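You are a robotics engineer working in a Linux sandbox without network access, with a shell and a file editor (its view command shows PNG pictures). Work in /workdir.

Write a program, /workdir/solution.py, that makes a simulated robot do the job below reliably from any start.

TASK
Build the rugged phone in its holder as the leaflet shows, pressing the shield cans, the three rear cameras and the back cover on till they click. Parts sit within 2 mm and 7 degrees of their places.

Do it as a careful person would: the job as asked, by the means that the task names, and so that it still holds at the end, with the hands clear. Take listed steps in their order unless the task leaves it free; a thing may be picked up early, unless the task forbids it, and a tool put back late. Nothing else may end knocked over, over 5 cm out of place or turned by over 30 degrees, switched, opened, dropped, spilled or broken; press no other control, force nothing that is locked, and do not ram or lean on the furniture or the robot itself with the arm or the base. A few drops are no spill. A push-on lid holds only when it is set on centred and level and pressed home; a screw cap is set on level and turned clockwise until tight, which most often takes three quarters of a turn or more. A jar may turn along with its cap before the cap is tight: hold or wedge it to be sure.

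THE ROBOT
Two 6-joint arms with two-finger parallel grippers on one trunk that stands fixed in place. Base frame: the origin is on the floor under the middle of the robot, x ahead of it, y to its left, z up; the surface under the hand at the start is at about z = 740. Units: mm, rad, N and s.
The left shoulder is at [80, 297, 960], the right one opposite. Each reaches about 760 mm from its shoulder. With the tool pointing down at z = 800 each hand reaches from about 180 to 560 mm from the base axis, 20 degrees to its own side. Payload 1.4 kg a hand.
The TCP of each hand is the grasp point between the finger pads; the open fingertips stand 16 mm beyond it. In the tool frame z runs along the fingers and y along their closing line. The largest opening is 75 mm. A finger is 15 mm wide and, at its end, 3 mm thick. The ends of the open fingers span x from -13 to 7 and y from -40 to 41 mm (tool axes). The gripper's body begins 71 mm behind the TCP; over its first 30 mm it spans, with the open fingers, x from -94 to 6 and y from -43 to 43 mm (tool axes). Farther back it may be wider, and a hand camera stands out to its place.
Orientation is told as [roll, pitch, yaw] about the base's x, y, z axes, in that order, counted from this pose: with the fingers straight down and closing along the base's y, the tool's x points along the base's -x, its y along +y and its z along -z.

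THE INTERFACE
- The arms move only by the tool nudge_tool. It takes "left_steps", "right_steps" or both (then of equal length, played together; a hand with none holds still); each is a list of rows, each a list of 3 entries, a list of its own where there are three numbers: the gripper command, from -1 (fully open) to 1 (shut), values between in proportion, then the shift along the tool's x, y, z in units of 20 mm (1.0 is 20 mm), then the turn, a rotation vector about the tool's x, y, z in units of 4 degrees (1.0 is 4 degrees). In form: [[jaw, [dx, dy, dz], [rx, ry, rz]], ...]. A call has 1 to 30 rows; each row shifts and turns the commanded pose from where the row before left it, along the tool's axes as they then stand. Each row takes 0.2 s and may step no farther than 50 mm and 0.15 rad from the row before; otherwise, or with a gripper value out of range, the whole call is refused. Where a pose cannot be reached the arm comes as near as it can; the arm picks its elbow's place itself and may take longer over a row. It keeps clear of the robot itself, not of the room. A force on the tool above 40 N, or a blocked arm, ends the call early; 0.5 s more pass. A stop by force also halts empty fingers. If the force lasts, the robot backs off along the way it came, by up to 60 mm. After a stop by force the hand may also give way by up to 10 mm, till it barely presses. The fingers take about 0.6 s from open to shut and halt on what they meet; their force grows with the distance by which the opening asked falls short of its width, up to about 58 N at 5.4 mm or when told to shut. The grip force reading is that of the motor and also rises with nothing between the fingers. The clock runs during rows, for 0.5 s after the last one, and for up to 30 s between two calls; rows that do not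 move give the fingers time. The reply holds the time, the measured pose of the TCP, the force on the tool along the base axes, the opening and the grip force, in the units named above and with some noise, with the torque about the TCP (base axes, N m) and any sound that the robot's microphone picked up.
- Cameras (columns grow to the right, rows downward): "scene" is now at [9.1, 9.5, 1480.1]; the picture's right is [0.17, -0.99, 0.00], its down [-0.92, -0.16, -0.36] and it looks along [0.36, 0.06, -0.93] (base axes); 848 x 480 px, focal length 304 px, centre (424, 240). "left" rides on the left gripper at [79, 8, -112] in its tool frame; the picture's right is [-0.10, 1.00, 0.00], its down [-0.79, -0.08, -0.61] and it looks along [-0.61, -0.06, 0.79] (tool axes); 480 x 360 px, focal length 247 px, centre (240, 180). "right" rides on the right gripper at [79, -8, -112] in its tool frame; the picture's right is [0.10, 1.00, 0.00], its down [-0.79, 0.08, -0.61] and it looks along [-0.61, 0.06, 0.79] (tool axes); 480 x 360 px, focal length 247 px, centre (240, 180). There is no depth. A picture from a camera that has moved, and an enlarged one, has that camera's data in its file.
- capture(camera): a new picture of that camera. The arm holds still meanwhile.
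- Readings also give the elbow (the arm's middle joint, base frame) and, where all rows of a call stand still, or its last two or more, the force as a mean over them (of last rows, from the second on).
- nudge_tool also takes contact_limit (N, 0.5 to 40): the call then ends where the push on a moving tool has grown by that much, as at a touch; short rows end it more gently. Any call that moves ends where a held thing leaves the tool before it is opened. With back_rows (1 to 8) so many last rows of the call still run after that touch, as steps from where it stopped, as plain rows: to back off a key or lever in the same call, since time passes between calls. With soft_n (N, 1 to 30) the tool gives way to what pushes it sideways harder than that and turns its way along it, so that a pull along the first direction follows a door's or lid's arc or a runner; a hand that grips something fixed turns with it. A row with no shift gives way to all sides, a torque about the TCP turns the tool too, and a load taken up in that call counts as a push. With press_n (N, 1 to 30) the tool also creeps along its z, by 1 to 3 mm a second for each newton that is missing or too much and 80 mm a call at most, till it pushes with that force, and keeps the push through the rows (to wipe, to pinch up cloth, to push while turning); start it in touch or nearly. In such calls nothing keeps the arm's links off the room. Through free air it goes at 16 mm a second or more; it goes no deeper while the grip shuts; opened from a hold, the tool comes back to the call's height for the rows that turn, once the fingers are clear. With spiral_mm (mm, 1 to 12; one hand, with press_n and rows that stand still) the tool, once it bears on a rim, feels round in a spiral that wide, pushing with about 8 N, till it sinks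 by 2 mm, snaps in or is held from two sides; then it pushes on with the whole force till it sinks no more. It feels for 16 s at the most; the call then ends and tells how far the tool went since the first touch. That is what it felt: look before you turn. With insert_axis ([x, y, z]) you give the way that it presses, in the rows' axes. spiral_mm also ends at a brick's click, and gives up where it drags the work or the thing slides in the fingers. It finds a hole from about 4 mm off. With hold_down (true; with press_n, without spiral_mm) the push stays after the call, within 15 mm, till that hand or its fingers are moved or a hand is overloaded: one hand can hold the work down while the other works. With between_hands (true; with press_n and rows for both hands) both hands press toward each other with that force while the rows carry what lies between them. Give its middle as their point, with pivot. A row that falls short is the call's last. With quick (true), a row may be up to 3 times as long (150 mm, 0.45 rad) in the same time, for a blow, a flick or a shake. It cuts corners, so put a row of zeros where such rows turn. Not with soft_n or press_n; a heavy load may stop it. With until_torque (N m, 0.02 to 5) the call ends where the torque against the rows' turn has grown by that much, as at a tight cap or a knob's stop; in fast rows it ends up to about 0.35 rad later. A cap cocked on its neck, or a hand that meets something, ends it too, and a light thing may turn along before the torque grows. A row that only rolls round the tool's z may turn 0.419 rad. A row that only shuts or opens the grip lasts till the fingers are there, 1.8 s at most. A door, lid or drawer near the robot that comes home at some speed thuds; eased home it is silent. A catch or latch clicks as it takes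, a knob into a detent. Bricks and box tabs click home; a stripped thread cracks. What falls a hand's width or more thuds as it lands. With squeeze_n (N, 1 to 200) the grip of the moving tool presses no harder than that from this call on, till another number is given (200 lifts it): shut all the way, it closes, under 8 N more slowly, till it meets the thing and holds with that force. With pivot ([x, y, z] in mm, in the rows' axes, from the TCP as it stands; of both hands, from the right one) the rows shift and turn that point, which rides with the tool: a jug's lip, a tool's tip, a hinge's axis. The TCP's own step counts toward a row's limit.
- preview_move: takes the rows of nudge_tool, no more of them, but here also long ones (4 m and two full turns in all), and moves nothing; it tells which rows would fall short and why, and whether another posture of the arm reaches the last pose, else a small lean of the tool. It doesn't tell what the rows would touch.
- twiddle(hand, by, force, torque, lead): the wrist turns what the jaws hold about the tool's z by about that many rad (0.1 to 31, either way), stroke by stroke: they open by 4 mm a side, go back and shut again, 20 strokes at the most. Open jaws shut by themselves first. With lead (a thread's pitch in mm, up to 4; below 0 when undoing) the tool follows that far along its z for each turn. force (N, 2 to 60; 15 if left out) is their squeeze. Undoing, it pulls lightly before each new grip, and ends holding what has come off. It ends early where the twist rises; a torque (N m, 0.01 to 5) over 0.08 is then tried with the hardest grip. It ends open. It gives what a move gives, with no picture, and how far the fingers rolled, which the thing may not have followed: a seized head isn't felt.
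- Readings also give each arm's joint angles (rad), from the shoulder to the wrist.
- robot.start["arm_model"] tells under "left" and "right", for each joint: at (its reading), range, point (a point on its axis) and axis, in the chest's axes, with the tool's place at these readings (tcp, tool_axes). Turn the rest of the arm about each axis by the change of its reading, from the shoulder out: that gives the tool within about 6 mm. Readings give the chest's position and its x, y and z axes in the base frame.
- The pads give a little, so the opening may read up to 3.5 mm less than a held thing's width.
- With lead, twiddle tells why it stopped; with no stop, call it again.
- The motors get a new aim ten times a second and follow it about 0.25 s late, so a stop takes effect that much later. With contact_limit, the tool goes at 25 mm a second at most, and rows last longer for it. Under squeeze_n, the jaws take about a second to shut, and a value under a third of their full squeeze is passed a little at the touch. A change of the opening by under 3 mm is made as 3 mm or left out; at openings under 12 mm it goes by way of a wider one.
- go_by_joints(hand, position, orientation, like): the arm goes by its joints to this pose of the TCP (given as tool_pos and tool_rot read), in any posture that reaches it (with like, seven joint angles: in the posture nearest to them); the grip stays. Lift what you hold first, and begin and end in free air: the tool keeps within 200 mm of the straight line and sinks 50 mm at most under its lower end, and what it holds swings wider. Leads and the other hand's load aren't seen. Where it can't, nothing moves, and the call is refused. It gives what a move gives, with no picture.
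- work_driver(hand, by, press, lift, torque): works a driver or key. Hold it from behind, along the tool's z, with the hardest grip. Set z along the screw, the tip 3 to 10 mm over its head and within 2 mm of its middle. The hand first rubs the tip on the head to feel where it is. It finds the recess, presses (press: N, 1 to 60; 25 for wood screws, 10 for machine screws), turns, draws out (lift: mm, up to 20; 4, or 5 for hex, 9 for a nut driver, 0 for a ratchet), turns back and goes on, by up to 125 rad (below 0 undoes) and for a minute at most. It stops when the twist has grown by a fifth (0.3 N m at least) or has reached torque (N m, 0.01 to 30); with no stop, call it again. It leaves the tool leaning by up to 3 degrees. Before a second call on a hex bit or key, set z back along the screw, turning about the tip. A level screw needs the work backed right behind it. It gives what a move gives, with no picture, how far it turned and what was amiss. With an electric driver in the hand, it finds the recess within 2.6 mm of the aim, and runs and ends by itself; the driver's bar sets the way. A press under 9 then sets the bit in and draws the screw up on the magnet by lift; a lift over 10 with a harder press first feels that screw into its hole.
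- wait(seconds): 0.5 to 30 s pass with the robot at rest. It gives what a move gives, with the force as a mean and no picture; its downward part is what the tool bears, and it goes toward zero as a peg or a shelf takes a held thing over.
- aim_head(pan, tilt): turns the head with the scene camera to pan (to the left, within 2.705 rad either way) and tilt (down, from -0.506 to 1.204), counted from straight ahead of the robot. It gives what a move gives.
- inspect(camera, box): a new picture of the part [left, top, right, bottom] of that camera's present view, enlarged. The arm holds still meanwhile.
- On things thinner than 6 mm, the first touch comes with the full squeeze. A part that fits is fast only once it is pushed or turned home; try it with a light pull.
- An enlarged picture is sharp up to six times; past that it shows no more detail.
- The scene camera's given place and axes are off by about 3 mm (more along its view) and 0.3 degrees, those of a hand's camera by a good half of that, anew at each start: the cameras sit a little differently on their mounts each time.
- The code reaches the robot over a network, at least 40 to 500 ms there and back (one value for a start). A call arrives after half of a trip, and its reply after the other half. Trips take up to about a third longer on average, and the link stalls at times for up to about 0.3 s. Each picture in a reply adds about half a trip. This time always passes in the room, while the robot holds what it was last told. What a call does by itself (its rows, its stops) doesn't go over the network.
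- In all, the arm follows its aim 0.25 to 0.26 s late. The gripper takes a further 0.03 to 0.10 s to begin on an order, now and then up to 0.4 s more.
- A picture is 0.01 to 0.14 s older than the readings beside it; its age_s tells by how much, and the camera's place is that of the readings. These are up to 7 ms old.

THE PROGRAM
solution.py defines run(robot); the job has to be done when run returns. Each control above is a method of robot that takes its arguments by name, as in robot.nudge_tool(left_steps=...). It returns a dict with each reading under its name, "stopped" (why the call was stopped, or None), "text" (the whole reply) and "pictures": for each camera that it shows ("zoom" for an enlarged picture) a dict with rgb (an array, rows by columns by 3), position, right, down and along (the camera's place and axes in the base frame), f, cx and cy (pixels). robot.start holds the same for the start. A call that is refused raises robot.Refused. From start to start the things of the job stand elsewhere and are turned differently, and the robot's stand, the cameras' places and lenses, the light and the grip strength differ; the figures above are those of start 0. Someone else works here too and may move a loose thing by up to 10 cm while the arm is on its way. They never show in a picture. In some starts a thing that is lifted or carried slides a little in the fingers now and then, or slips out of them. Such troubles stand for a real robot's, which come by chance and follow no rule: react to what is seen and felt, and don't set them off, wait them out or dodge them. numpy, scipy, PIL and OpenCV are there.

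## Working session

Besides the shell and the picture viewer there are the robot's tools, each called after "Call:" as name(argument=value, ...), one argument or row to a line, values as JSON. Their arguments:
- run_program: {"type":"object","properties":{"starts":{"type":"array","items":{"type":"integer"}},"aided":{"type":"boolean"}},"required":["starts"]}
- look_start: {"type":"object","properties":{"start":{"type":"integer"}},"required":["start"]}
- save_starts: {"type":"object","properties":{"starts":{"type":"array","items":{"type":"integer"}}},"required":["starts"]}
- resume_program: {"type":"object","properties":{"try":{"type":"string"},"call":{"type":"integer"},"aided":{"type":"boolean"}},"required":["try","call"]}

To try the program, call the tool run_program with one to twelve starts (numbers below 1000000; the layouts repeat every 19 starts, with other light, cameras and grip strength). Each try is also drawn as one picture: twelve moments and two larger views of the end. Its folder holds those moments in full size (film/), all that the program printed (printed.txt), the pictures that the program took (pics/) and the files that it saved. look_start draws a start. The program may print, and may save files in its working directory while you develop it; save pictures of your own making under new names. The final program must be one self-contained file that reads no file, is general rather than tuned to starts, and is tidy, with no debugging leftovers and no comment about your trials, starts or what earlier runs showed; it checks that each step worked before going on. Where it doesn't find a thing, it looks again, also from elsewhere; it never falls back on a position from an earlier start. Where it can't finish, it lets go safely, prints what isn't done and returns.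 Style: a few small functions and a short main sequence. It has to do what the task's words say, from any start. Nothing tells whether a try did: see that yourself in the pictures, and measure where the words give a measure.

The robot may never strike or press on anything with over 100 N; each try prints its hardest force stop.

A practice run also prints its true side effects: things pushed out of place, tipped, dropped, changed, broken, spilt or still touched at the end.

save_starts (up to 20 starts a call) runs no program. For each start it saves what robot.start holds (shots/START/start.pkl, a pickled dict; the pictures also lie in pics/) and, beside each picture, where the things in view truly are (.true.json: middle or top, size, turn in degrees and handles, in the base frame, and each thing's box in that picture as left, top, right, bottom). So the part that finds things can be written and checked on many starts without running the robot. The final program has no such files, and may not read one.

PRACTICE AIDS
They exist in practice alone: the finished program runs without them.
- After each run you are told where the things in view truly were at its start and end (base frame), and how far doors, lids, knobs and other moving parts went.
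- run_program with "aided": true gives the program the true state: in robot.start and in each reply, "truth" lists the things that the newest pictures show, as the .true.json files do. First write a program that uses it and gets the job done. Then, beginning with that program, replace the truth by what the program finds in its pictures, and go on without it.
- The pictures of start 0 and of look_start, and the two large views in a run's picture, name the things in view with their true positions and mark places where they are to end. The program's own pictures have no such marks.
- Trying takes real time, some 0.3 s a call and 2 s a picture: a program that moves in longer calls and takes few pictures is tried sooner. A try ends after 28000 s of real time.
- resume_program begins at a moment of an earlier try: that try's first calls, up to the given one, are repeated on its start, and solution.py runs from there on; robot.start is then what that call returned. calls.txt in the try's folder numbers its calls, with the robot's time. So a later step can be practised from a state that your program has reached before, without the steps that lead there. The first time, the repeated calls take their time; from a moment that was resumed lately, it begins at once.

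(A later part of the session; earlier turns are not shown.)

Call:
run_program(
  starts=[196,197,198,199,200,201,202,203,204,205,206,207],
)

```text
start 196: the program ran to its end; ended at 1809 s after 856 calls; force stops 0; side effects: none; picture: runs/084_start196/film.png
truly, at the start (base frame, mm): earpiece middle [553.0, 211.0, 759.0], turned 0.0 degrees; selfie camera middle [553.0, 261.0, 759.0], turned -90.0 degrees; headphone socket middle [553.0, 308.0, 759.0], turned -90.0 degrees; loudspeaker middle [553.0, -269.0, 759.0], turned -90.0 degrees; vibration motor middle [553.0, -329.0, 759.0], turned -90.0 degrees; sim reader middle [488.0, -269.0, 759.0], turned 0.0 degrees; antenna strip middle [498.0, -329.0, 759.0], turned -90.0 degrees; antenna strip middle [453.0, -329.0, 759.0], turned -90.0 degrees; main board middle [513.0, 146.0, 758.0], turned -90.0 degrees; camera bracket middle [295.0, 186.0, 751.0], turned -35.0 degrees; charge port board middle [383.0, -269.0, 758.0], turned -90.0 degrees; port guard middle [383.0, -329.0, 759.0], turned -90.0 degrees; flat battery middle [523.0, -182.0, 760.0], turned -90.0 degrees; charging coil middle [388.0, -184.0, 758.0], turned -90.0 degrees; long shield can middle [483.0, 211.0, 758.0], turned -90.0 degrees; short shield can middle [483.0, 261.0, 758.0], turned 0.0 degrees
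truly, at the end (base frame, mm): earpiece middle [511.0, 59.0, 767.0], turned -90.0 degrees; selfie camera middle [537.0, 59.0, 767.0], turned -90.0 degrees; headphone socket middle [485.0, 59.0, 767.0], turned -90.0 degrees; loudspeaker middle [489.0, -71.0, 767.0], turned -90.0 degrees; vibration motor middle [515.0, -71.0, 767.0], turned -88.0 degrees; antenna strip middle [543.0, -1.0, 767.0], turned -90.0 degrees; antenna strip middle [478.0, -49.0, 767.0], turned -90.0 degrees; main board middle [511.0, 33.0, 768.0], turned -91.0 degrees; camera bracket middle [511.0, 33.0, 771.0], turned -89.0 degrees; charge port board middle [510.0, -89.0, 768.0], turned -90.0 degrees; port guard middle [511.0, -89.0, 770.0], turned -90.0 degrees; flat battery middle [510.0, -23.0, 767.0], turned -90.0 degrees; charging coil middle [510.0, -25.0, 773.0], turned -90.0 degrees; large camera middle [488.0, 40.0, 772.0], turned -91.0 degrees; medium camera middle [512.0, 39.0, 772.0], turned -94.0 degrees; small camera middle [533.0, 39.0, 772.0], turned -91.0 degrees
Trying the far antenna strip again: stopped in row 6 (right hand): the held thing left the tool; the commanded pose is now the measured one.

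start 197: the program ran to its end; ended at 1696 s after 1204 calls; force stops 0; side effects: none; picture: runs/084_start197/film.png
truly, at the start (base frame, mm): earpiece middle [503.0, 311.0, 759.0], turned 0.0 degrees; selfie camera middle [503.0, 361.0, 759.0], turned -90.0 degrees; headphone socket middle [503.0, 408.0, 759.0], turned -90.0 degrees; loudspeaker middle [503.0, -169.0, 759.0], turned -90.0 degrees; vibration motor middle [503.0, -229.0, 759.0], turned -90.0 degrees; sim reader middle [438.0, -169.0, 759.0], turned 0.0 degrees; antenna strip middle [448.0, -229.0, 759.0], turned -90.0 degrees; antenna strip middle [403.0, -229.0, 759.0], turned -90.0 degrees; main board middle [463.0, 246.0, 758.0], turned -90.0 degrees; camera bracket middle [282.0, 428.0, 751.0], turned 118.0 degrees; charge port board middle [333.0, -169.0, 758.0], turned -90.0 degrees; port guard middle [333.0, -229.0, 759.0], turned -90.0 degrees; flat battery middle [473.0, -82.0, 760.0], turned -90.0 degrees; charging coil middle [338.0, -84.0, 758.0], turned -90.0 degrees; long shield can middle [433.0, 311.0, 758.0], turned -90.0 degrees; short shield can middle [433.0, 361.0, 758.0], turned 0.0 degrees
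truly, at the end (base frame, mm): rugged back cover middle [460.0, 86.0, 775.0], turned -90.0 degrees; phone job board middle [398.0, 86.0, 752.0], turned -90.0 degrees; rugged phone frame middle [460.0, 86.0, 767.0], turned -90.0 degrees

start 198: the program ran to its end; ended at 1602 s after 949 calls; force stops 0; side effects: none; picture: runs/084_start198/film.png
truly, at the start (base frame, mm): earpiece middle [503.0, 261.0, 759.0], turned 0.0 degrees; selfie camera middle [503.0, 311.0, 759.0], turned -90.0 degrees; headphone socket middle [503.0, 358.0, 759.0], turned -90.0 degrees; loudspeaker middle [503.0, -219.0, 759.0], turned -90.0 degrees; vibration motor middle [503.0, -279.0, 759.0], turned -90.0 degrees; sim reader middle [438.0, -219.0, 759.0], turned 0.0 degrees; antenna strip middle [448.0, -279.0, 759.0], turned -90.0 degrees; antenna strip middle [403.0, -279.0, 759.0], turned -90.0 degrees; main board middle [463.0, 196.0, 758.0], turned -90.0 degrees; camera bracket middle [299.0, 296.0, 751.0], turned -106.0 degrees; charge port board middle [333.0, -219.0, 758.0], turned -90.0 degrees; port guard middle [333.0, -279.0, 759.0], turned -90.0 degrees; flat battery middle [473.0, -132.0, 760.0], turned -90.0 degrees; charging coil middle [338.0, -134.0, 758.0], turned -90.0 degrees; long shield can middle [433.0, 261.0, 758.0], turned -90.0 degrees; short shield can middle [433.0, 311.0, 758.0], turned 0.0 degrees
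truly, at the end (base frame, mm): rugged back cover middle [460.0, 36.0, 775.0], turned -90.0 degrees; phone job board middle [398.0, 36.0, 752.0], turned -90.0 degrees

start 199: the program ran to its end; ended at 1767 s after 924 calls; force stops 0; side effects: none; picture: runs/084_start199/film.png
truly, at the start (base frame, mm): earpiece middle [553.0, 311.0, 759.0], turned 0.0 degrees; selfie camera middle [553.0, 361.0, 759.0], turned -90.0 degrees; headphone socket middle [553.0, 408.0, 759.0], turned -90.0 degrees; loudspeaker middle [553.0, -169.0, 759.0], turned -90.0 degrees; vibration motor middle [553.0, -229.0, 759.0], turned -90.0 degrees; sim reader middle [488.0, -169.0, 759.0], turned 0.0 degrees; antenna strip middle [498.0, -229.0, 759.0], turned -90.0 degrees; antenna strip middle [453.0, -229.0, 759.0], turned -90.0 degrees; main board middle [513.0, 246.0, 758.0], turned -90.0 degrees; camera bracket middle [338.0, 270.0, 753.0], turned 122.0 degrees; charge port board middle [383.0, -169.0, 758.0], turned -90.0 degrees; port guard middle [383.0, -229.0, 759.0], turned -90.0 degrees; flat battery middle [523.0, -82.0, 760.0], turned -90.0 degrees; charging coil middle [388.0, -84.0, 758.0], turned -90.0 degrees; long shield can middle [483.0, 311.0, 758.0], turned -90.0 degrees; short shield can middle [483.0, 361.0, 758.0], turned 0.0 degrees
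truly, at the end (base frame, mm): rugged back cover middle [510.0, 86.0, 775.0], turned -90.0 degrees; phone job board middle [448.0, 86.0, 752.0], turned -90.0 degrees; rugged phone frame middle [510.0, 86.0, 767.0], turned -90.0 degrees
Trying the medium camera again: the medium camera lies amiss.

start 200: the program ran to its end; ended at 1646 s after 1004 calls; force stops 0; side effects: none; picture: runs/084_start200/film.png
truly, at the start (base frame, mm): earpiece middle [453.0, 311.0, 759.0], turned 0.0 degrees; selfie camera middle [453.0, 361.0, 759.0], turned -90.0 degrees; headphone socket middle [453.0, 408.0, 759.0], turned -90.0 degrees; loudspeaker middle [453.0, -169.0, 759.0], turned -90.0 degrees; vibration motor middle [453.0, -229.0, 759.0], turned -90.0 degrees; sim reader middle [388.0, -169.0, 759.0], turned 0.0 degrees; antenna strip middle [398.0, -229.0, 759.0], turned -90.0 degrees; antenna strip middle [353.0, -229.0, 759.0], turned -90.0 degrees; main board middle [413.0, 246.0, 758.0], turned -90.0 degrees; camera bracket middle [209.0, 226.0, 751.0], turned -126.0 degrees; charge port board middle [283.0, -169.0, 758.0], turned -90.0 degrees; port guard middle [283.0, -229.0, 759.0], turned -90.0 degrees; flat battery middle [423.0, -82.0, 760.0], turned -90.0 degrees; charging coil middle [288.0, -84.0, 758.0], turned -90.0 degrees; long shield can middle [383.0, 311.0, 758.0], turned -90.0 degrees; short shield can middle [383.0, 361.0, 758.0], turned 0.0 degrees
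truly, at the end (base frame, mm): rugged back cover middle [410.0, 86.0, 775.0], turned -90.0 degrees; phone job board middle [348.0, 86.0, 752.0], turned -90.0 degrees; rugged phone frame middle [410.0, 86.0, 767.0], turned -90.0 degrees
Trying the short shield can again: the short shield can lies amiss.
Trying the charging coil again: the fingers do not get round the charging coil.

start 201: the program ran to its end; ended at 1638 s after 942 calls; force stops 0; side effects: none; picture: runs/084_start201/film.png
truly, at the start (base frame, mm): earpiece middle [503.0, 211.0, 759.0], turned 0.0 degrees; selfie camera middle [503.0, 261.0, 759.0], turned -90.0 degrees; headphone socket middle [503.0, 308.0, 759.0], turned -90.0 degrees; loudspeaker middle [503.0, -269.0, 759.0], turned -90.0 degrees; vibration motor middle [503.0, -329.0, 759.0], turned -90.0 degrees; sim reader middle [438.0, -269.0, 759.0], turned 0.0 degrees; antenna strip middle [448.0, -329.0, 759.0], turned -90.0 degrees; antenna strip middle [403.0, -329.0, 759.0], turned -90.0 degrees; main board middle [463.0, 146.0, 758.0], turned -90.0 degrees; camera bracket middle [290.0, 271.0, 751.0], turned -139.0 degrees; charge port board middle [333.0, -269.0, 758.0], turned -90.0 degrees; port guard middle [333.0, -329.0, 759.0], turned -90.0 degrees; flat battery middle [473.0, -182.0, 760.0], turned -90.0 degrees; charging coil middle [338.0, -184.0, 758.0], turned -90.0 degrees; long shield can middle [433.0, 211.0, 758.0], turned -90.0 degrees; short shield can middle [433.0, 261.0, 758.0], turned 0.0 degrees
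truly, at the end (base frame, mm): earpiece middle [461.0, 60.0, 767.0], turned -90.0 degrees; headphone socket middle [434.0, 60.0, 767.0], turned -90.0 degrees; loudspeaker middle [439.0, -71.0, 767.0], turned -90.0 degrees; sim reader middle [486.0, -71.0, 766.0], turned -90.0 degrees; antenna strip middle [407.0, -352.0, 750.0], turned -7.0 degrees; antenna strip middle [409.0, -331.0, 750.0], turned -89.0 degrees; main board middle [460.0, 33.0, 768.0], turned -90.0 degrees; camera bracket middle [460.0, 33.0, 771.0], turned -90.0 degrees; charge port board middle [460.0, -88.0, 768.0], turned -91.0 degrees; port guard middle [461.0, -87.0, 773.0], turned -93.0 degrees; flat battery middle [473.0, -183.0, 760.0], turned -90.0 degrees; charging coil middle [338.0, -184.0, 758.0], turned -90.0 degrees; large camera middle [437.0, 39.0, 772.0], turned -89.0 degrees; medium camera middle [461.0, 39.0, 772.0], turned -90.0 degrees; small camera middle [482.0, 39.0, 772.0], turned -92.0 degrees; rugged back cover middle [336.0, 18.0, 760.0], turned 92.0 degrees
Trying the far antenna strip again: the far antenna strip is not where it was.
Turning the far antenna strip over: it lies on its end.
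Turning the far antenna strip over: it lies on its end.
Stopped because no grip suits the far antenna strip on its end. Not fitted: far antenna strip, near antenna strip, battery, charging coil, back cover.

start 202: the program ran to its end; ended at 2656 s after 1150 calls; force stops 0; side effects: none; picture: runs/084_start202/film.png
truly, at the start (base frame, mm): earpiece middle [603.0, 361.0, 759.0], turned 0.0 degrees; headphone socket middle [603.0, 458.0, 759.0], turned -90.0 degrees; loudspeaker middle [603.0, -119.0, 759.0], turned -90.0 degrees; sim reader middle [538.0, -119.0, 759.0], turned 0.0 degrees; main board middle [563.0, 296.0, 758.0], turned -90.0 degrees; camera bracket middle [541.0, 451.0, 751.0], turned 120.0 degrees; charge port board middle [433.0, -119.0, 758.0], turned -90.0 degrees; port guard middle [433.0, -179.0, 759.0], turned -90.0 degrees; flat battery middle [573.0, -32.0, 760.0], turned -90.0 degrees; charging coil middle [438.0, -34.0, 758.0], turned -90.0 degrees; long shield can middle [533.0, 361.0, 758.0], turned -90.0 degrees; short shield can middle [533.0, 411.0, 758.0], turned 0.0 degrees; large camera middle [463.0, 361.0, 760.0], turned -90.0 degrees; medium camera middle [463.0, 411.0, 760.0], turned -90.0 degrees; small camera middle [463.0, 458.0, 760.0], turned -90.0 degrees; rugged back cover middle [425.0, 114.0, 760.0], turned 91.0 degrees
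truly, at the end (base frame, mm): loudspeaker middle [539.0, 80.0, 767.0], turned -90.0 degrees; vibration motor middle [566.0, 80.0, 767.0], turned -92.0 degrees; sim reader middle [586.0, 79.0, 766.0], turned -90.0 degrees; antenna strip middle [548.0, -179.0, 759.0], turned -90.0 degrees; main board middle [560.0, 183.0, 768.0], turned -89.0 degrees; camera bracket middle [561.0, 184.0, 771.0], turned -90.0 degrees; charge port board middle [380.0, 355.0, 755.0], turned -90.0 degrees; port guard middle [433.0, -179.0, 759.0], turned -90.0 degrees; flat battery middle [573.0, -33.0, 760.0], turned -90.0 degrees; charging coil middle [438.0, -34.0, 758.0], turned -90.0 degrees; large camera middle [537.0, 190.0, 772.0], turned -89.0 degrees; rugged back cover middle [425.0, 114.0, 760.0], turned 91.0 degrees; phone job board middle [498.0, 136.0, 752.0], turned -90.0 degrees; rugged phone frame middle [560.0, 136.0, 767.0], turned -90.0 degrees
Trying the charge port board again: the charge port board does not seat.
Turning the charge port board over: it lies on its side.
Turning the charge port board over: it lies on its side.
Stopped because the charge port board is not to be found. Not fitted: charge port board, port guard, far antenna strip, near antenna strip, battery, charging coil, back cover.

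start 203: the program ran to its end; ended at 2083 s after 1455 calls; force stops 1, the hardest at 40 N; side effects: none; picture: runs/084_start203/film.png
truly, at the start (base frame, mm): earpiece middle [453.0, 311.0, 759.0], turned 0.0 degrees; selfie camera middle [453.0, 361.0, 759.0], turned -90.0 degrees; headphone socket middle [453.0, 408.0, 759.0], turned -90.0 degrees; loudspeaker middle [453.0, -169.0, 759.0], turned -90.0 degrees; vibration motor middle [453.0, -229.0, 759.0], turned -90.0 degrees; sim reader middle [388.0, -169.0, 759.0], turned 0.0 degrees; antenna strip middle [398.0, -229.0, 759.0], turned -90.0 degrees; antenna strip middle [353.0, -229.0, 759.0], turned -90.0 degrees; main board middle [413.0, 246.0, 758.0], turned -90.0 degrees; camera bracket middle [220.0, 344.0, 751.0], turned 178.0 degrees; charge port board middle [283.0, -169.0, 758.0], turned -90.0 degrees; port guard middle [283.0, -229.0, 759.0], turned -90.0 degrees; flat battery middle [423.0, -82.0, 760.0], turned -90.0 degrees; charging coil middle [288.0, -84.0, 758.0], turned -90.0 degrees; long shield can middle [383.0, 311.0, 758.0], turned -90.0 degrees; short shield can middle [383.0, 361.0, 758.0], turned 0.0 degrees
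truly, at the end (base frame, mm): rugged back cover middle [410.0, 86.0, 775.0], turned -90.0 degrees; phone job board middle [348.0, 86.0, 752.0], turned -90.0 degrees; rugged phone frame middle [410.0, 86.0, 767.0], turned -90.0 degrees
Trying the selfie camera again: the fingers missed the selfie camera.
Trying the selfie camera again: the fingers do not get round the selfie camera.
Trying the selfie camera again: the fingers do not get round the selfie camera.
Trying the selfie camera again: stopped in row 6 (left hand): the force on the tool passed its limit at 40 N (the readings are from after the stop); the commanded pose is now the measured one.
Trying the selfie camera again: the fingers do not get round the selfie camera.
Trying the camera bracket again: stopped in row 29 (left hand): the arm was blocked (arm near the robot's body); the commanded pose is now the measured one.

start 204: the program ran to its end; ended at 1610 s after 867 calls; force stops 0; side effects: none; picture: runs/084_start204/film.png
truly, at the start (base frame, mm): earpiece middle [553.0, 261.0, 759.0], turned 0.0 degrees; selfie camera middle [553.0, 311.0, 759.0], turned -90.0 degrees; headphone socket middle [553.0, 358.0, 759.0], turned -90.0 degrees; loudspeaker middle [553.0, -219.0, 759.0], turned -90.0 degrees; antenna strip middle [498.0, -279.0, 759.0], turned -90.0 degrees; antenna strip middle [453.0, -279.0, 759.0], turned -90.0 degrees; main board middle [513.0, 196.0, 758.0], turned -90.0 degrees; camera bracket middle [464.0, 213.0, 756.0], turned 73.0 degrees; charge port board middle [383.0, -219.0, 758.0], turned -90.0 degrees; port guard middle [383.0, -279.0, 759.0], turned -90.0 degrees; flat battery middle [523.0, -132.0, 760.0], turned -90.0 degrees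; charging coil middle [388.0, -134.0, 758.0], turned -90.0 degrees; long shield can middle [483.0, 261.0, 758.0], turned -90.0 degrees; short shield can middle [483.0, 311.0, 758.0], turned 0.0 degrees; large camera middle [413.0, 261.0, 760.0], turned -90.0 degrees; medium camera middle [413.0, 311.0, 760.0], turned -90.0 degrees
truly, at the end (base frame, mm): rugged back cover middle [510.0, 36.0, 775.0], turned -90.0 degrees

start 205: the program ran to its end; ended at 1586 s after 844 calls; force stops 0; side effects: none; picture: runs/084_start205/film.png
truly, at the start (base frame, mm): earpiece middle [553.0, 211.0, 759.0], turned 0.0 degrees; headphone socket middle [553.0, 308.0, 759.0], turned -90.0 degrees; loudspeaker middle [553.0, -269.0, 759.0], turned -90.0 degrees; vibration motor middle [553.0, -329.0, 759.0], turned -90.0 degrees; sim reader middle [488.0, -269.0, 759.0], turned 0.0 degrees; antenna strip middle [498.0, -329.0, 759.0], turned -90.0 degrees; antenna strip middle [453.0, -329.0, 759.0], turned -90.0 degrees; main board middle [513.0, 146.0, 758.0], turned -90.0 degrees; camera bracket middle [349.0, 281.0, 751.0], turned 136.0 degrees; charge port board middle [383.0, -269.0, 758.0], turned -90.0 degrees; port guard middle [383.0, -329.0, 759.0], turned -90.0 degrees; flat battery middle [523.0, -182.0, 760.0], turned -90.0 degrees; charging coil middle [388.0, -184.0, 758.0], turned -90.0 degrees; long shield can middle [483.0, 211.0, 758.0], turned -90.0 degrees; large camera middle [413.0, 211.0, 760.0], turned -90.0 degrees; medium camera middle [413.0, 261.0, 760.0], turned -90.0 degrees
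truly, at the end (base frame, mm): earpiece middle [510.0, 60.0, 767.0], turned -90.0 degrees; selfie camera middle [536.0, 60.0, 767.0], turned -90.0 degrees; headphone socket middle [484.0, 60.0, 767.0], turned -90.0 degrees; loudspeaker middle [489.0, -70.0, 767.0], turned -91.0 degrees; vibration motor middle [515.0, -70.0, 767.0], turned -88.0 degrees; antenna strip middle [543.0, 0.0, 767.0], turned -90.0 degrees; antenna strip middle [478.0, -48.0, 767.0], turned -90.0 degrees; main board middle [510.0, 34.0, 768.0], turned -90.0 degrees; camera bracket middle [511.0, 33.0, 771.0], turned -90.0 degrees; charge port board middle [510.0, -88.0, 768.0], turned -90.0 degrees; port guard middle [510.0, -88.0, 770.0], turned -89.0 degrees; flat battery middle [511.0, -22.0, 767.0], turned -90.0 degrees; charging coil middle [511.0, -24.0, 773.0], turned -90.0 degrees; large camera middle [487.0, 40.0, 772.0], turned -90.0 degrees; medium camera middle [511.0, 40.0, 772.0], turned -89.0 degrees; small camera middle [533.0, 40.0, 772.0], turned -90.0 degrees

start 206: the program ran to its end; ended at 1742 s after 1055 calls; force stops 0; side effects: none; picture: runs/084_start206/film.png
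truly, at the start (base frame, mm): earpiece middle [503.0, 261.0, 759.0], turned 0.0 degrees; selfie camera middle [503.0, 311.0, 759.0], turned -90.0 degrees; headphone socket middle [503.0, 358.0, 759.0], turned -90.0 degrees; loudspeaker middle [503.0, -219.0, 759.0], turned -90.0 degrees; vibration motor middle [503.0, -279.0, 759.0], turned -90.0 degrees; sim reader middle [438.0, -219.0, 759.0], turned 0.0 degrees; antenna strip middle [448.0, -279.0, 759.0], turned -90.0 degrees; antenna strip middle [403.0, -279.0, 759.0], turned -90.0 degrees; main board middle [463.0, 196.0, 758.0], turned -90.0 degrees; camera bracket middle [284.0, 375.0, 751.0], turned 47.0 degrees; charge port board middle [333.0, -219.0, 758.0], turned -90.0 degrees; port guard middle [333.0, -279.0, 759.0], turned -90.0 degrees; flat battery middle [473.0, -132.0, 760.0], turned -90.0 degrees; charging coil middle [338.0, -134.0, 758.0], turned -90.0 degrees; long shield can middle [433.0, 261.0, 758.0], turned -90.0 degrees; short shield can middle [433.0, 311.0, 758.0], turned 0.0 degrees
truly, at the end (base frame, mm): rugged back cover middle [460.0, 36.0, 775.0], turned -90.0 degrees
Trying the charge port board again: stopped in row 20 (right hand): the held thing left the tool; the commanded pose is now the measured one.
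Trying the battery again: stopped in row 8 (right hand): the held thing left the tool; the commanded pose is now the measured one.

start 207: the program ran to its end; ended at 2090 s after 1076 calls; force stops 0; side effects: none; picture: runs/084_start207/film.png
truly, at the start (base frame, mm): earpiece middle [553.0, 361.0, 759.0], turned 0.0 degrees; selfie camera middle [553.0, 411.0, 759.0], turned -90.0 degrees; headphone socket middle [553.0, 458.0, 759.0], turned -90.0 degrees; loudspeaker middle [553.0, -119.0, 759.0], turned -90.0 degrees; vibration motor middle [553.0, -179.0, 759.0], turned -90.0 degrees; sim reader middle [488.0, -119.0, 759.0], turned 0.0 degrees; antenna strip middle [498.0, -179.0, 759.0], turned -90.0 degrees; antenna strip middle [453.0, -179.0, 759.0], turned -90.0 degrees; main board middle [513.0, 296.0, 758.0], turned -90.0 degrees; camera bracket middle [331.0, 339.0, 751.0], turned 135.0 degrees; charge port board middle [383.0, -119.0, 758.0], turned -90.0 degrees; port guard middle [383.0, -179.0, 759.0], turned -90.0 degrees; flat battery middle [523.0, -32.0, 760.0], turned -90.0 degrees; charging coil middle [388.0, -34.0, 758.0], turned -90.0 degrees; long shield can middle [483.0, 361.0, 758.0], turned -90.0 degrees; short shield can middle [483.0, 411.0, 758.0], turned 0.0 degrees
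truly, at the end (base frame, mm): rugged back cover middle [511.0, 136.0, 775.0], turned -90.0 degrees; phone job board middle [448.0, 136.0, 752.0], turned -90.0 degrees; rugged phone frame middle [511.0, 136.0, 767.0], turned -90.0 degrees
```

```bash
cd /workdir; ls runs/084_start201 runs/084_start202; ls runs/084_start201/pics | wc -l; head -5 runs/084_start201/calls.txt; cat dev/pic.py; cat dev/pre.py dev/hooks.py dev/e27.py
```

```text
runs/084_start201:
calls.txt
film
film.png
pics
printed.txt
solution.py

runs/084_start202:
calls.txt
film
film.png
pics
printed.txt
solution.py
568
1 0.9 s go_by_joints
2 1.9 s go_by_joints
3 2.1 s capture
4 8.8 s go_by_joints
5 9.1 s preview_move
# pic.py RUN call... : the pictures that the given calls took
import sys,glob,cv2,numpy as np,os
run='/workdir/runs/'+sys.argv[1]
calls=[l.split() for l in open(run+'/calls.txt')]
shots=[int(c[0]) for c in calls if c[-1] in('capture','inspect')]
fs=[f for f in sorted(glob.glob(run+'/pics/*.png'),key=lambda f:int(os.path.basename(f).split('_')[0])) if not os.path.basename(f).startswith('000')]
fs=fs[-len(shots):]
ims=[]
for n in sys.argv[2:]:
    im=cv2.resize(cv2.imread(fs[shots.index(int(n))]),(640,480),interpolation=cv2.INTER_CUBIC); cv2.putText(im,n,(5,18),0,.6,(0,255,255),2); ims.append(im)
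ims+=[0*ims[0]]*(len(ims)%2)
cv2.imwrite('/workdir/v/a.png',np.vstack([np.hstack(ims[k:k+2]) for k in range(0,len(ims),2)]))
import pickle
ORG={0:(410,86),1:(560,-64),2:(510,-14),3:(410,-14),4:(460,86),5:(460,86),6:(510,-14),7:(460,86),8:(460,36),9:(510,86),10:(410,86),11:(460,-14),12:(560,136),13:(410,86),14:(510,36),15:(510,-14),16:(460,36),17:(510,136),18:(510,86)}
np.set_printoptions(precision=2,suppress=True,linewidth=200)
def say(*a):
    with open('log.txt','a') as f: print(*a,file=f)
def kit_things(skip=()):
    return [(BOARD,np.eye(4)),(HOLDER,np.eye(4)),(FRAME,np.eye(4))]+[(SHAPES[n],flat(k[0],k[1],FOAM,k[4])) for n,k in KIT.items() if n in SHAPES and n not in skip and n!='camera bracket']
def true_origin(robot):
    t={x['name']:x for x in robot.start['truth']}
    k=[n for n in ('earpiece','main board','loudspeaker','charging coil','sim reader','large camera','port guard') if n in t][0]
    O=np.array(t[k]['centre'])-[*KIT[k][:2],0]; O[2]=748
    return O
import time
T0=time.time()
def draw(view,edges,s=2,reach=3):
    im=cv2.resize(view.rgb.astype(np.uint8)[...,::-1],None,fx=s,fy=s,interpolation=cv2.INTER_CUBIC)
    m=cv2.resize(view.free,im.shape[1::-1],interpolation=cv2.INTER_NEAREST)==0
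    im[m]=im[m]//2+np.array([60,0,60],np.uint8)
    for e in edges:
        if not len(e.points): continue
        f,st=peaks(e.responses(reach),np.zeros(len(e.points)),1.0)
        for p,ok in zip(view.pixels(e.points),(st>.35)&(abs(f)<1.2)):
            cv2.circle(im,tuple(np.rint(((p+.5)*s-.5)*16).astype(int)),16,(0,255,0) if ok else (0,0,255),-1,cv2.LINE_AA,4)
    return im
_locate=locate; COUNT=[0]
def locate(solids,guess,views,others,spread,reach=0,axes=np.eye(4)):
    T,share=_locate(solids,guess,views,others,spread,reach,axes)
    if reach: return T,share
    COUNT[0]+=1
    name=[n for n in SHAPES if SHAPES[n] is solids]
    pickle.dump(dict(name=name,guess=guess,T=T,share=share,spread=spread,reach=reach,axes=axes,others=[(np.asarray(s,np.float32),t) for s,t in others],views=[dict(jpg=cv2.imencode('.png',v.rgb.astype(np.uint8))[1],f=v.f,centre=v.centre,enlarged=v.enlarged,free=cv2.imencode('.png',v.free)[1],T=v.T) for v in views]),open('loc%03d.pkl'%COUNT[0],'wb'))
    with open('log.txt','a') as f: f.write('[%d]'%COUNT[0])
    return T,share
def brief(T):
    s=step_of(T); return '%s %s'%(s[:3],np.degrees(s[3:]).round(1))
_search=search
def search(solids,view,known,*a):
    COUNT[0]+=1; v=view
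    pickle.dump(dict(name=[n for n in SHAPES if SHAPES[n] is solids],args=a,others=[(np.asarray(s,np.float32),t) for s,t in known],views=[dict(jpg=cv2.imencode('.png',v.rgb.astype(np.uint8))[1],f=v.f,centre=v.centre,enlarged=True,free=cv2.imencode('.png',v.free)[1],T=v.T)]),open('loc%03d.pkl'%COUNT[0],'wb'))
    with open('log.txt','a') as f: f.write('[%d]'%COUNT[0])
    return _search(solids,view,known,*a)
def resumed(robot,start,upto,extra={}):
    """A bench at a later moment: the parts before upto lie in the phone."""
    first=pickle.load(open('/workdir/shots/%d/start.pkl'%(start%19),'rb'))
    now=dict(robot.start); now['arm_model']=first['arm_model']; pics={}
    for side in ('left','right'):
        pics[side]=robot.capture(camera=side)['pictures'][side]
    now['pictures']=pics
    now.update({k:v for k,v in robot.wait(seconds=0.5).items() if k!='pictures'}); robot.start=now
    bench=Bench(robot)
    for arm in bench.arms: arm.errors[9:12]=*ORG[start%19],748; arm.jaw=arm.width
    bench.where.pop('camera bracket')
    for name in ORDER[:ORDER.index(upto) if upto else None]: bench.where[name]=bench.goal(name)
    bench.where.update(extra)
    return bench
_run=run
def run(robot):
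    cap=robot.capture
    def capture(**k):
        r=cap(**k)
        if 'truth' in r:
            with open('truth.pkl','ab') as f: pickle.dump((COUNT[0],r['clock'] if 'clock' in r else None,r['truth']),f)
        return r
    try: robot.capture=capture
    except Exception as e: say('no hook',e)
    _run(robot)
def pack(v): return dict(jpg=cv2.imencode('.png',v.rgb.astype(np.uint8))[1],f=v.f,centre=v.centre,enlarged=v.enlarged,free=cv2.imencode('.png',v.free)[1],T=v.T)
def dump_looks():
    _look=Arm.look
    def look(self,things,others=(),close=None):
        before=self.pose(); views=_look(self,things,others,close); COUNT[0]+=1
        pickle.dump(dict(name=['look'],before=before@self.mount,T=self.pose(),share=self.share[-1],mount=self.mount,things=[(np.asarray(s,np.float32),t) for s,t in things],others=[(np.asarray(s,np.float32),t) for s,t in others],views=[pack(v) for v in views]),open('loc%03d.pkl'%COUNT[0],'wb'))
        say('   look',COUNT[0],self.pose()[:3,3],'change',(self.pose()-before)[:3,3])
        return views
    Arm.look=look
def in_hand(bench,grip,views):
    T=grip.arm.pose()@grip.held; name=grip.name
    spread=(2,0.1,1 if name in FLAT else 0.1,0.3,2,3 if name in ROUND else 0.3)
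    found,share=locate(SHAPES[name],T,views,bench.things(name),spread,0,grip.axes)
    pickle.dump((grip.axes,grip.hand,grip.held),open('ax%03d.pkl'%COUNT[0],'wb'))
    return '%.2f %s'%(share,brief(inv(T@grip.axes)@found@grip.axes))
def run(robot):
    bench=resumed(robot,164,'back cover',{'back cover':flat(-135.35,-17.61,0,-179.1)})
    for arm in bench.arms: arm.park()
    for arm in bench.arms[::-1]: take_bearings(bench,arm); calibrate(bench,arm)
    try: fit_part(bench,'back cover')
    except Failed as why: say('GAVE UP',why)
    for arm in bench.arms: arm.park()
```

View /workdir/runs/084_start201/film.png

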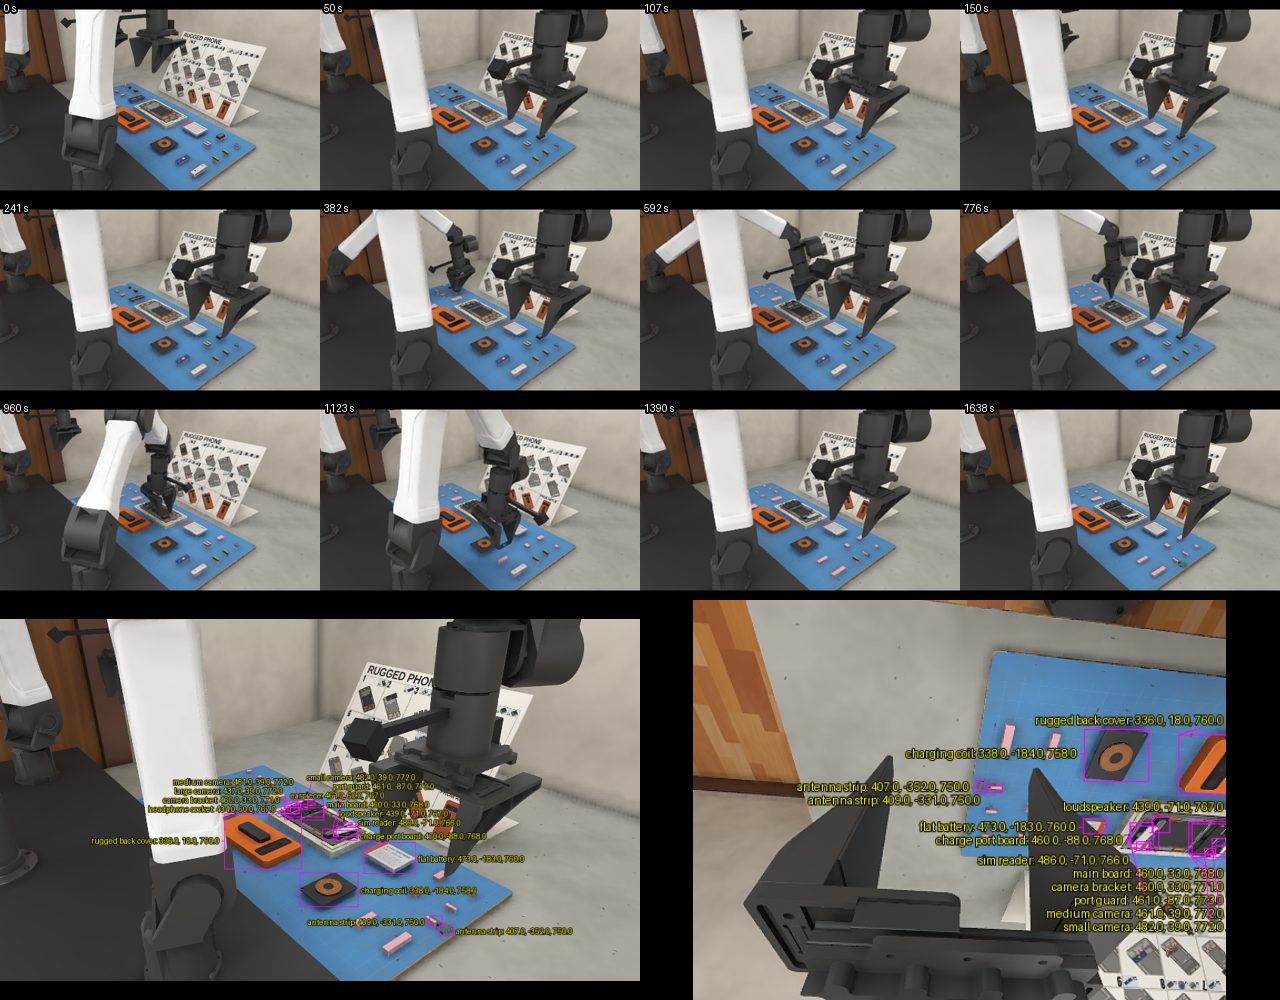

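```bash
cd /workdir; awk '$2>1040 && $2<1330' runs/084_start201/calls.txt | awk '{printf "%s:%d:%s ", $1,$2,substr($4,1,3)}' | fold -w 220; echo; cat runs/084_start201/printed.txt; ls runs/084_start201/pics | tail -4
```

```text
632:1042:nud 633:1044:nud 634:1044:cap 635:1045:ins 636:1048:nud 637:1052:nud 638:1055:nud 639:1055:cap 640:1056:ins 641:1059:nud 642:1059:cap 643:1060:ins 644:1062:nud 645:1063:nud 646:1065:nud 647:1066:go_ 648:1073:nud
 649:1074:nud 650:1074:cap 651:1075:ins 652:1079:nud 653:1083:nud 654:1083:cap 655:1084:ins 656:1086:nud 657:1088:nud 658:1088:cap 659:1089:ins 660:1090:pre 661:1090:pre 662:1091:pre 663:1091:pre 664:1092:pre 665:1092:pr
e 666:1094:nud 667:1095:go_ 668:1095:pre 669:1102:nud 670:1103:nud 671:1104:cap 672:1104:ins 673:1108:nud 674:1111:nud 675:1114:nud 676:1114:cap 677:1115:ins 678:1117:nud 679:1119:nud 680:1121:nud 681:1122:go_ 682:1122:p
re 683:1127:nud 684:1127:cap 685:1128:ins 686:1132:nud 687:1135:nud 688:1138:nud 689:1142:nud 690:1146:nud 691:1146:cap 692:1147:ins 693:1149:nud 694:1151:nud 695:1151:cap 696:1152:ins 697:1153:pre 698:1153:pre 699:1153:
pre 700:1154:pre 701:1156:nud 702:1157:go_ 703:1157:pre 704:1162:nud 705:1163:cap 706:1163:ins 707:1167:nud 708:1167:cap 709:1167:ins 710:1170:nud 711:1171:nud 712:1173:nud 713:1174:go_ 714:1174:pre 715:1179:nud 716:1180
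:cap 717:1180:ins 718:1184:nud 719:1188:nud 720:1191:nud 721:1194:nud 722:1198:nud 723:1199:cap 724:1199:ins 725:1201:nud 726:1203:nud 727:1203:cap 728:1204:ins 729:1207:nud 730:1208:go_ 731:1213:nud 732:1213:cap 733:121
4:ins 734:1217:nud 735:1218:cap 736:1218:ins 737:1220:nud 738:1222:nud 739:1227:nud 740:1228:nud 741:1228:cap 742:1229:ins 743:1231:nud 744:1232:go_ 745:1239:nud 746:1239:cap 747:1240:ins 748:1241:go_ 749:1244:nud 750:12
45:cap 751:1245:ins 752:1249:go_ 753:1254:nud 754:1254:cap 755:1254:ins 756:1259:go_ 757:1263:nud 758:1263:cap 759:1264:ins 760:1265:go_ 761:1268:nud 762:1269:cap 763:1269:ins 764:1274:go_ 765:1278:nud 766:1278:cap 767:1
279:ins 768:1284:go_ 769:1288:nud 770:1288:cap 771:1288:ins 772:1290:go_ 773:1293:nud 774:1293:cap 775:1294:ins 776:1297:pre 777:1298:go_ 778:1298:pre 779:1303:nud 780:1303:cap 781:1304:ins 782:1308:go_ 783:1309:pre 784:
1314:nud 785:1315:cap 786:1315:ins 787:1316:go_ 788:1320:nud 789:1320:cap 790:1321:ins 791:1325:go_ 
Trying the far antenna strip again: the far antenna strip is not where it was.
Turning the far antenna strip over: it lies on its end.
Turning the far antenna strip over: it lies on its end.
Stopped because no grip suits the far antenna strip on its end. Not fitted: far antenna strip, near antenna strip, battery, charging coil, back cover.
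997_right.json
997_right.png
998_zoom.json
998_zoom.png
```

```bash
cd /workdir; awk '$2>900 && $2<1500' runs/084_start202/calls.txt | awk '{printf "%s:%d:%s ", $1,$2,substr($4,1,3)}' | fold -w 220; echo; cat runs/084_start202/printed.txt
```

```text
470:902:nud 471:903:go_ 472:903:pre 473:910:nud 474:910:go_ 475:911:pre 476:917:nud 477:918:nud 478:918:cap 479:919:ins 480:922:nud 481:925:nud 482:928:nud 483:928:cap 484:929:ins 485:930:nud 486:932:nud 487:934:nud 488:
935:go_ 489:939:nud 490:940:cap 491:940:ins 492:944:nud 493:948:nud 494:948:cap 495:949:ins 496:951:nud 497:953:nud 498:953:cap 499:954:ins 500:959:nud 501:960:go_ 502:965:nud 503:965:cap 504:965:ins 505:969:nud 506:972:
nud 507:972:cap 508:972:ins 509:975:nud 510:976:nud 511:978:nud 512:979:go_ 513:984:nud 514:984:cap 515:985:ins 516:989:nud 517:993:nud 518:993:cap 519:994:ins 520:998:nud 521:1001:nud 522:1005:nud 523:1005:cap 524:1006:
ins 525:1010:nud 526:1013:nud 527:1016:nud 528:1019:nud 529:1023:nud 530:1023:cap 531:1024:ins 532:1028:nud 533:1032:nud 534:1032:cap 535:1033:ins 536:1037:nud 537:1040:nud 538:1043:nud 539:1046:nud 540:1050:nud 541:1050
:cap 542:1051:ins 543:1055:nud 544:1058:nud 545:1062:nud 546:1062:cap 547:1063:ins 548:1065:nud 549:1067:nud 550:1067:cap 551:1068:ins 552:1073:nud 553:1073:go_ 554:1079:nud 555:1079:cap 556:1079:ins 557:1083:nud 558:108
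3:cap 559:1083:ins 560:1085:nud 561:1087:nud 562:1089:nud 563:1090:go_ 564:1096:nud 565:1097:cap 566:1097:ins 567:1100:nud 568:1105:nud 569:1105:cap 570:1105:ins 571:1107:nud 572:1109:nud 573:1109:cap 574:1109:ins 575:11
12:nud 576:1113:go_ 577:1113:pre 578:1119:nud 579:1120:go_ 580:1120:pre 581:1127:nud 582:1128:nud 583:1129:cap 584:1129:ins 585:1132:nud 586:1133:cap 587:1133:ins 588:1135:nud 589:1136:nud 590:1138:nud 591:1139:go_ 592:1
144:nud 593:1144:cap 594:1145:ins 595:1148:nud 596:1153:nud 597:1153:cap 598:1153:ins 599:1155:nud 600:1157:nud 601:1157:cap 602:1158:ins 603:1161:nud 604:1162:go_ 605:1169:nud 606:1169:cap 607:1169:ins 608:1173:nud 609:
1176:nud 610:1179:nud 611:1179:cap 612:1179:ins 613:1183:nud 614:1186:nud 615:1189:nud 616:1189:cap 617:1190:ins 618:1192:nud 619:1193:nud 620:1195:nud 621:1196:go_ 622:1201:nud 623:1201:cap 624:1202:ins 625:1205:nud 626
:1209:nud 627:1213:nud 628:1213:cap 629:1213:ins 630:1217:nud 631:1221:nud 632:1222:cap 633:1222:ins 634:1226:nud 635:1230:nud 636:1230:cap 637:1231:ins 638:1234:nud 639:1238:nud 640:1239:cap 641:1239:ins 642:1243:nud 64
3:1246:nud 644:1249:nud 645:1252:nud 646:1256:nud 647:1256:cap 648:1257:ins 649:1261:nud 650:1265:nud 651:1265:cap 652:1266:ins 653:1269:nud 654:1274:nud 655:1274:cap 656:1274:ins 657:1278:nud 658:1281:nud 659:1284:nud 6
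60:1287:nud 661:1291:nud 662:1292:cap 663:1292:ins 664:1296:nud 665:1299:nud 666:1302:nud 667:1305:nud 668:1309:nud 669:1309:cap 670:1310:ins 671:1313:nud 672:1316:nud 673:1319:nud 674:1323:nud 675:1327:nud 676:1327:cap 
677:1327:ins 678:1331:nud 679:1335:nud 680:1336:cap 681:1336:ins 682:1340:nud 683:1343:nud 684:1346:nud 685:1349:nud 686:1353:nud 687:1353:cap 688:1354:ins 689:1357:wai 690:1359:nud 691:1360:go_ 692:1365:nud 693:1365:cap
 694:1366:ins 695:1369:nud 696:1373:nud 697:1373:cap 698:1374:ins 699:1378:nud 700:1380:nud 701:1382:nud 702:1384:nud 703:1385:go_ 704:1385:pre 705:1392:nud 706:1393:nud 707:1394:go_ 708:1395:pre 709:1401:nud 710:1401:ca
p 711:1401:ins 712:1403:go_ 713:1406:nud 714:1406:cap 715:1406:ins 716:1411:go_ 717:1415:nud 718:1415:cap 719:1416:ins 720:1424:go_ 721:1427:nud 722:1428:cap 723:1428:ins 724:1429:go_ 725:1433:nud 726:1433:cap 727:1433:i
ns 728:1436:pre 729:1437:go_ 730:1438:pre 731:1442:nud 732:1442:cap 733:1442:ins 734:1449:go_ 735:1449:pre 736:1454:nud 737:1454:cap 738:1454:ins 739:1455:go_ 740:1459:nud 741:1459:cap 742:1459:ins 743:1464:go_ 744:1468:
nud 745:1469:cap 746:1469:ins 747:1477:go_ 748:1482:nud 749:1482:cap 750:1482:ins 751:1484:go_ 752:1490:nud 753:1490:cap 754:1490:ins 755:1495:pre 756:1495:go_ 757:1496:pre 
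Trying the charge port board again: the charge port board does not seat.
Turning the charge port board over: it lies on its side.
Turning the charge port board over: it lies on its side.
Stopped because the charge port board is not to be found. Not fitted: charge port board, port guard, far antenna strip, near antenna strip, battery, charging coil, back cover.
```

```bash
cd /workdir; python3 dev/pic.py 084_start201 716 717 724 728 732 733; cp v/a.png v/b.png; python3 dev/pic.py 084_start202 607 617 624 629 657 694 2>&1 | tail -1;  python3 dev/pic.py 084_start202 607 617 624 629 663 694
```

```text
ValueError: 657 is not in list
```

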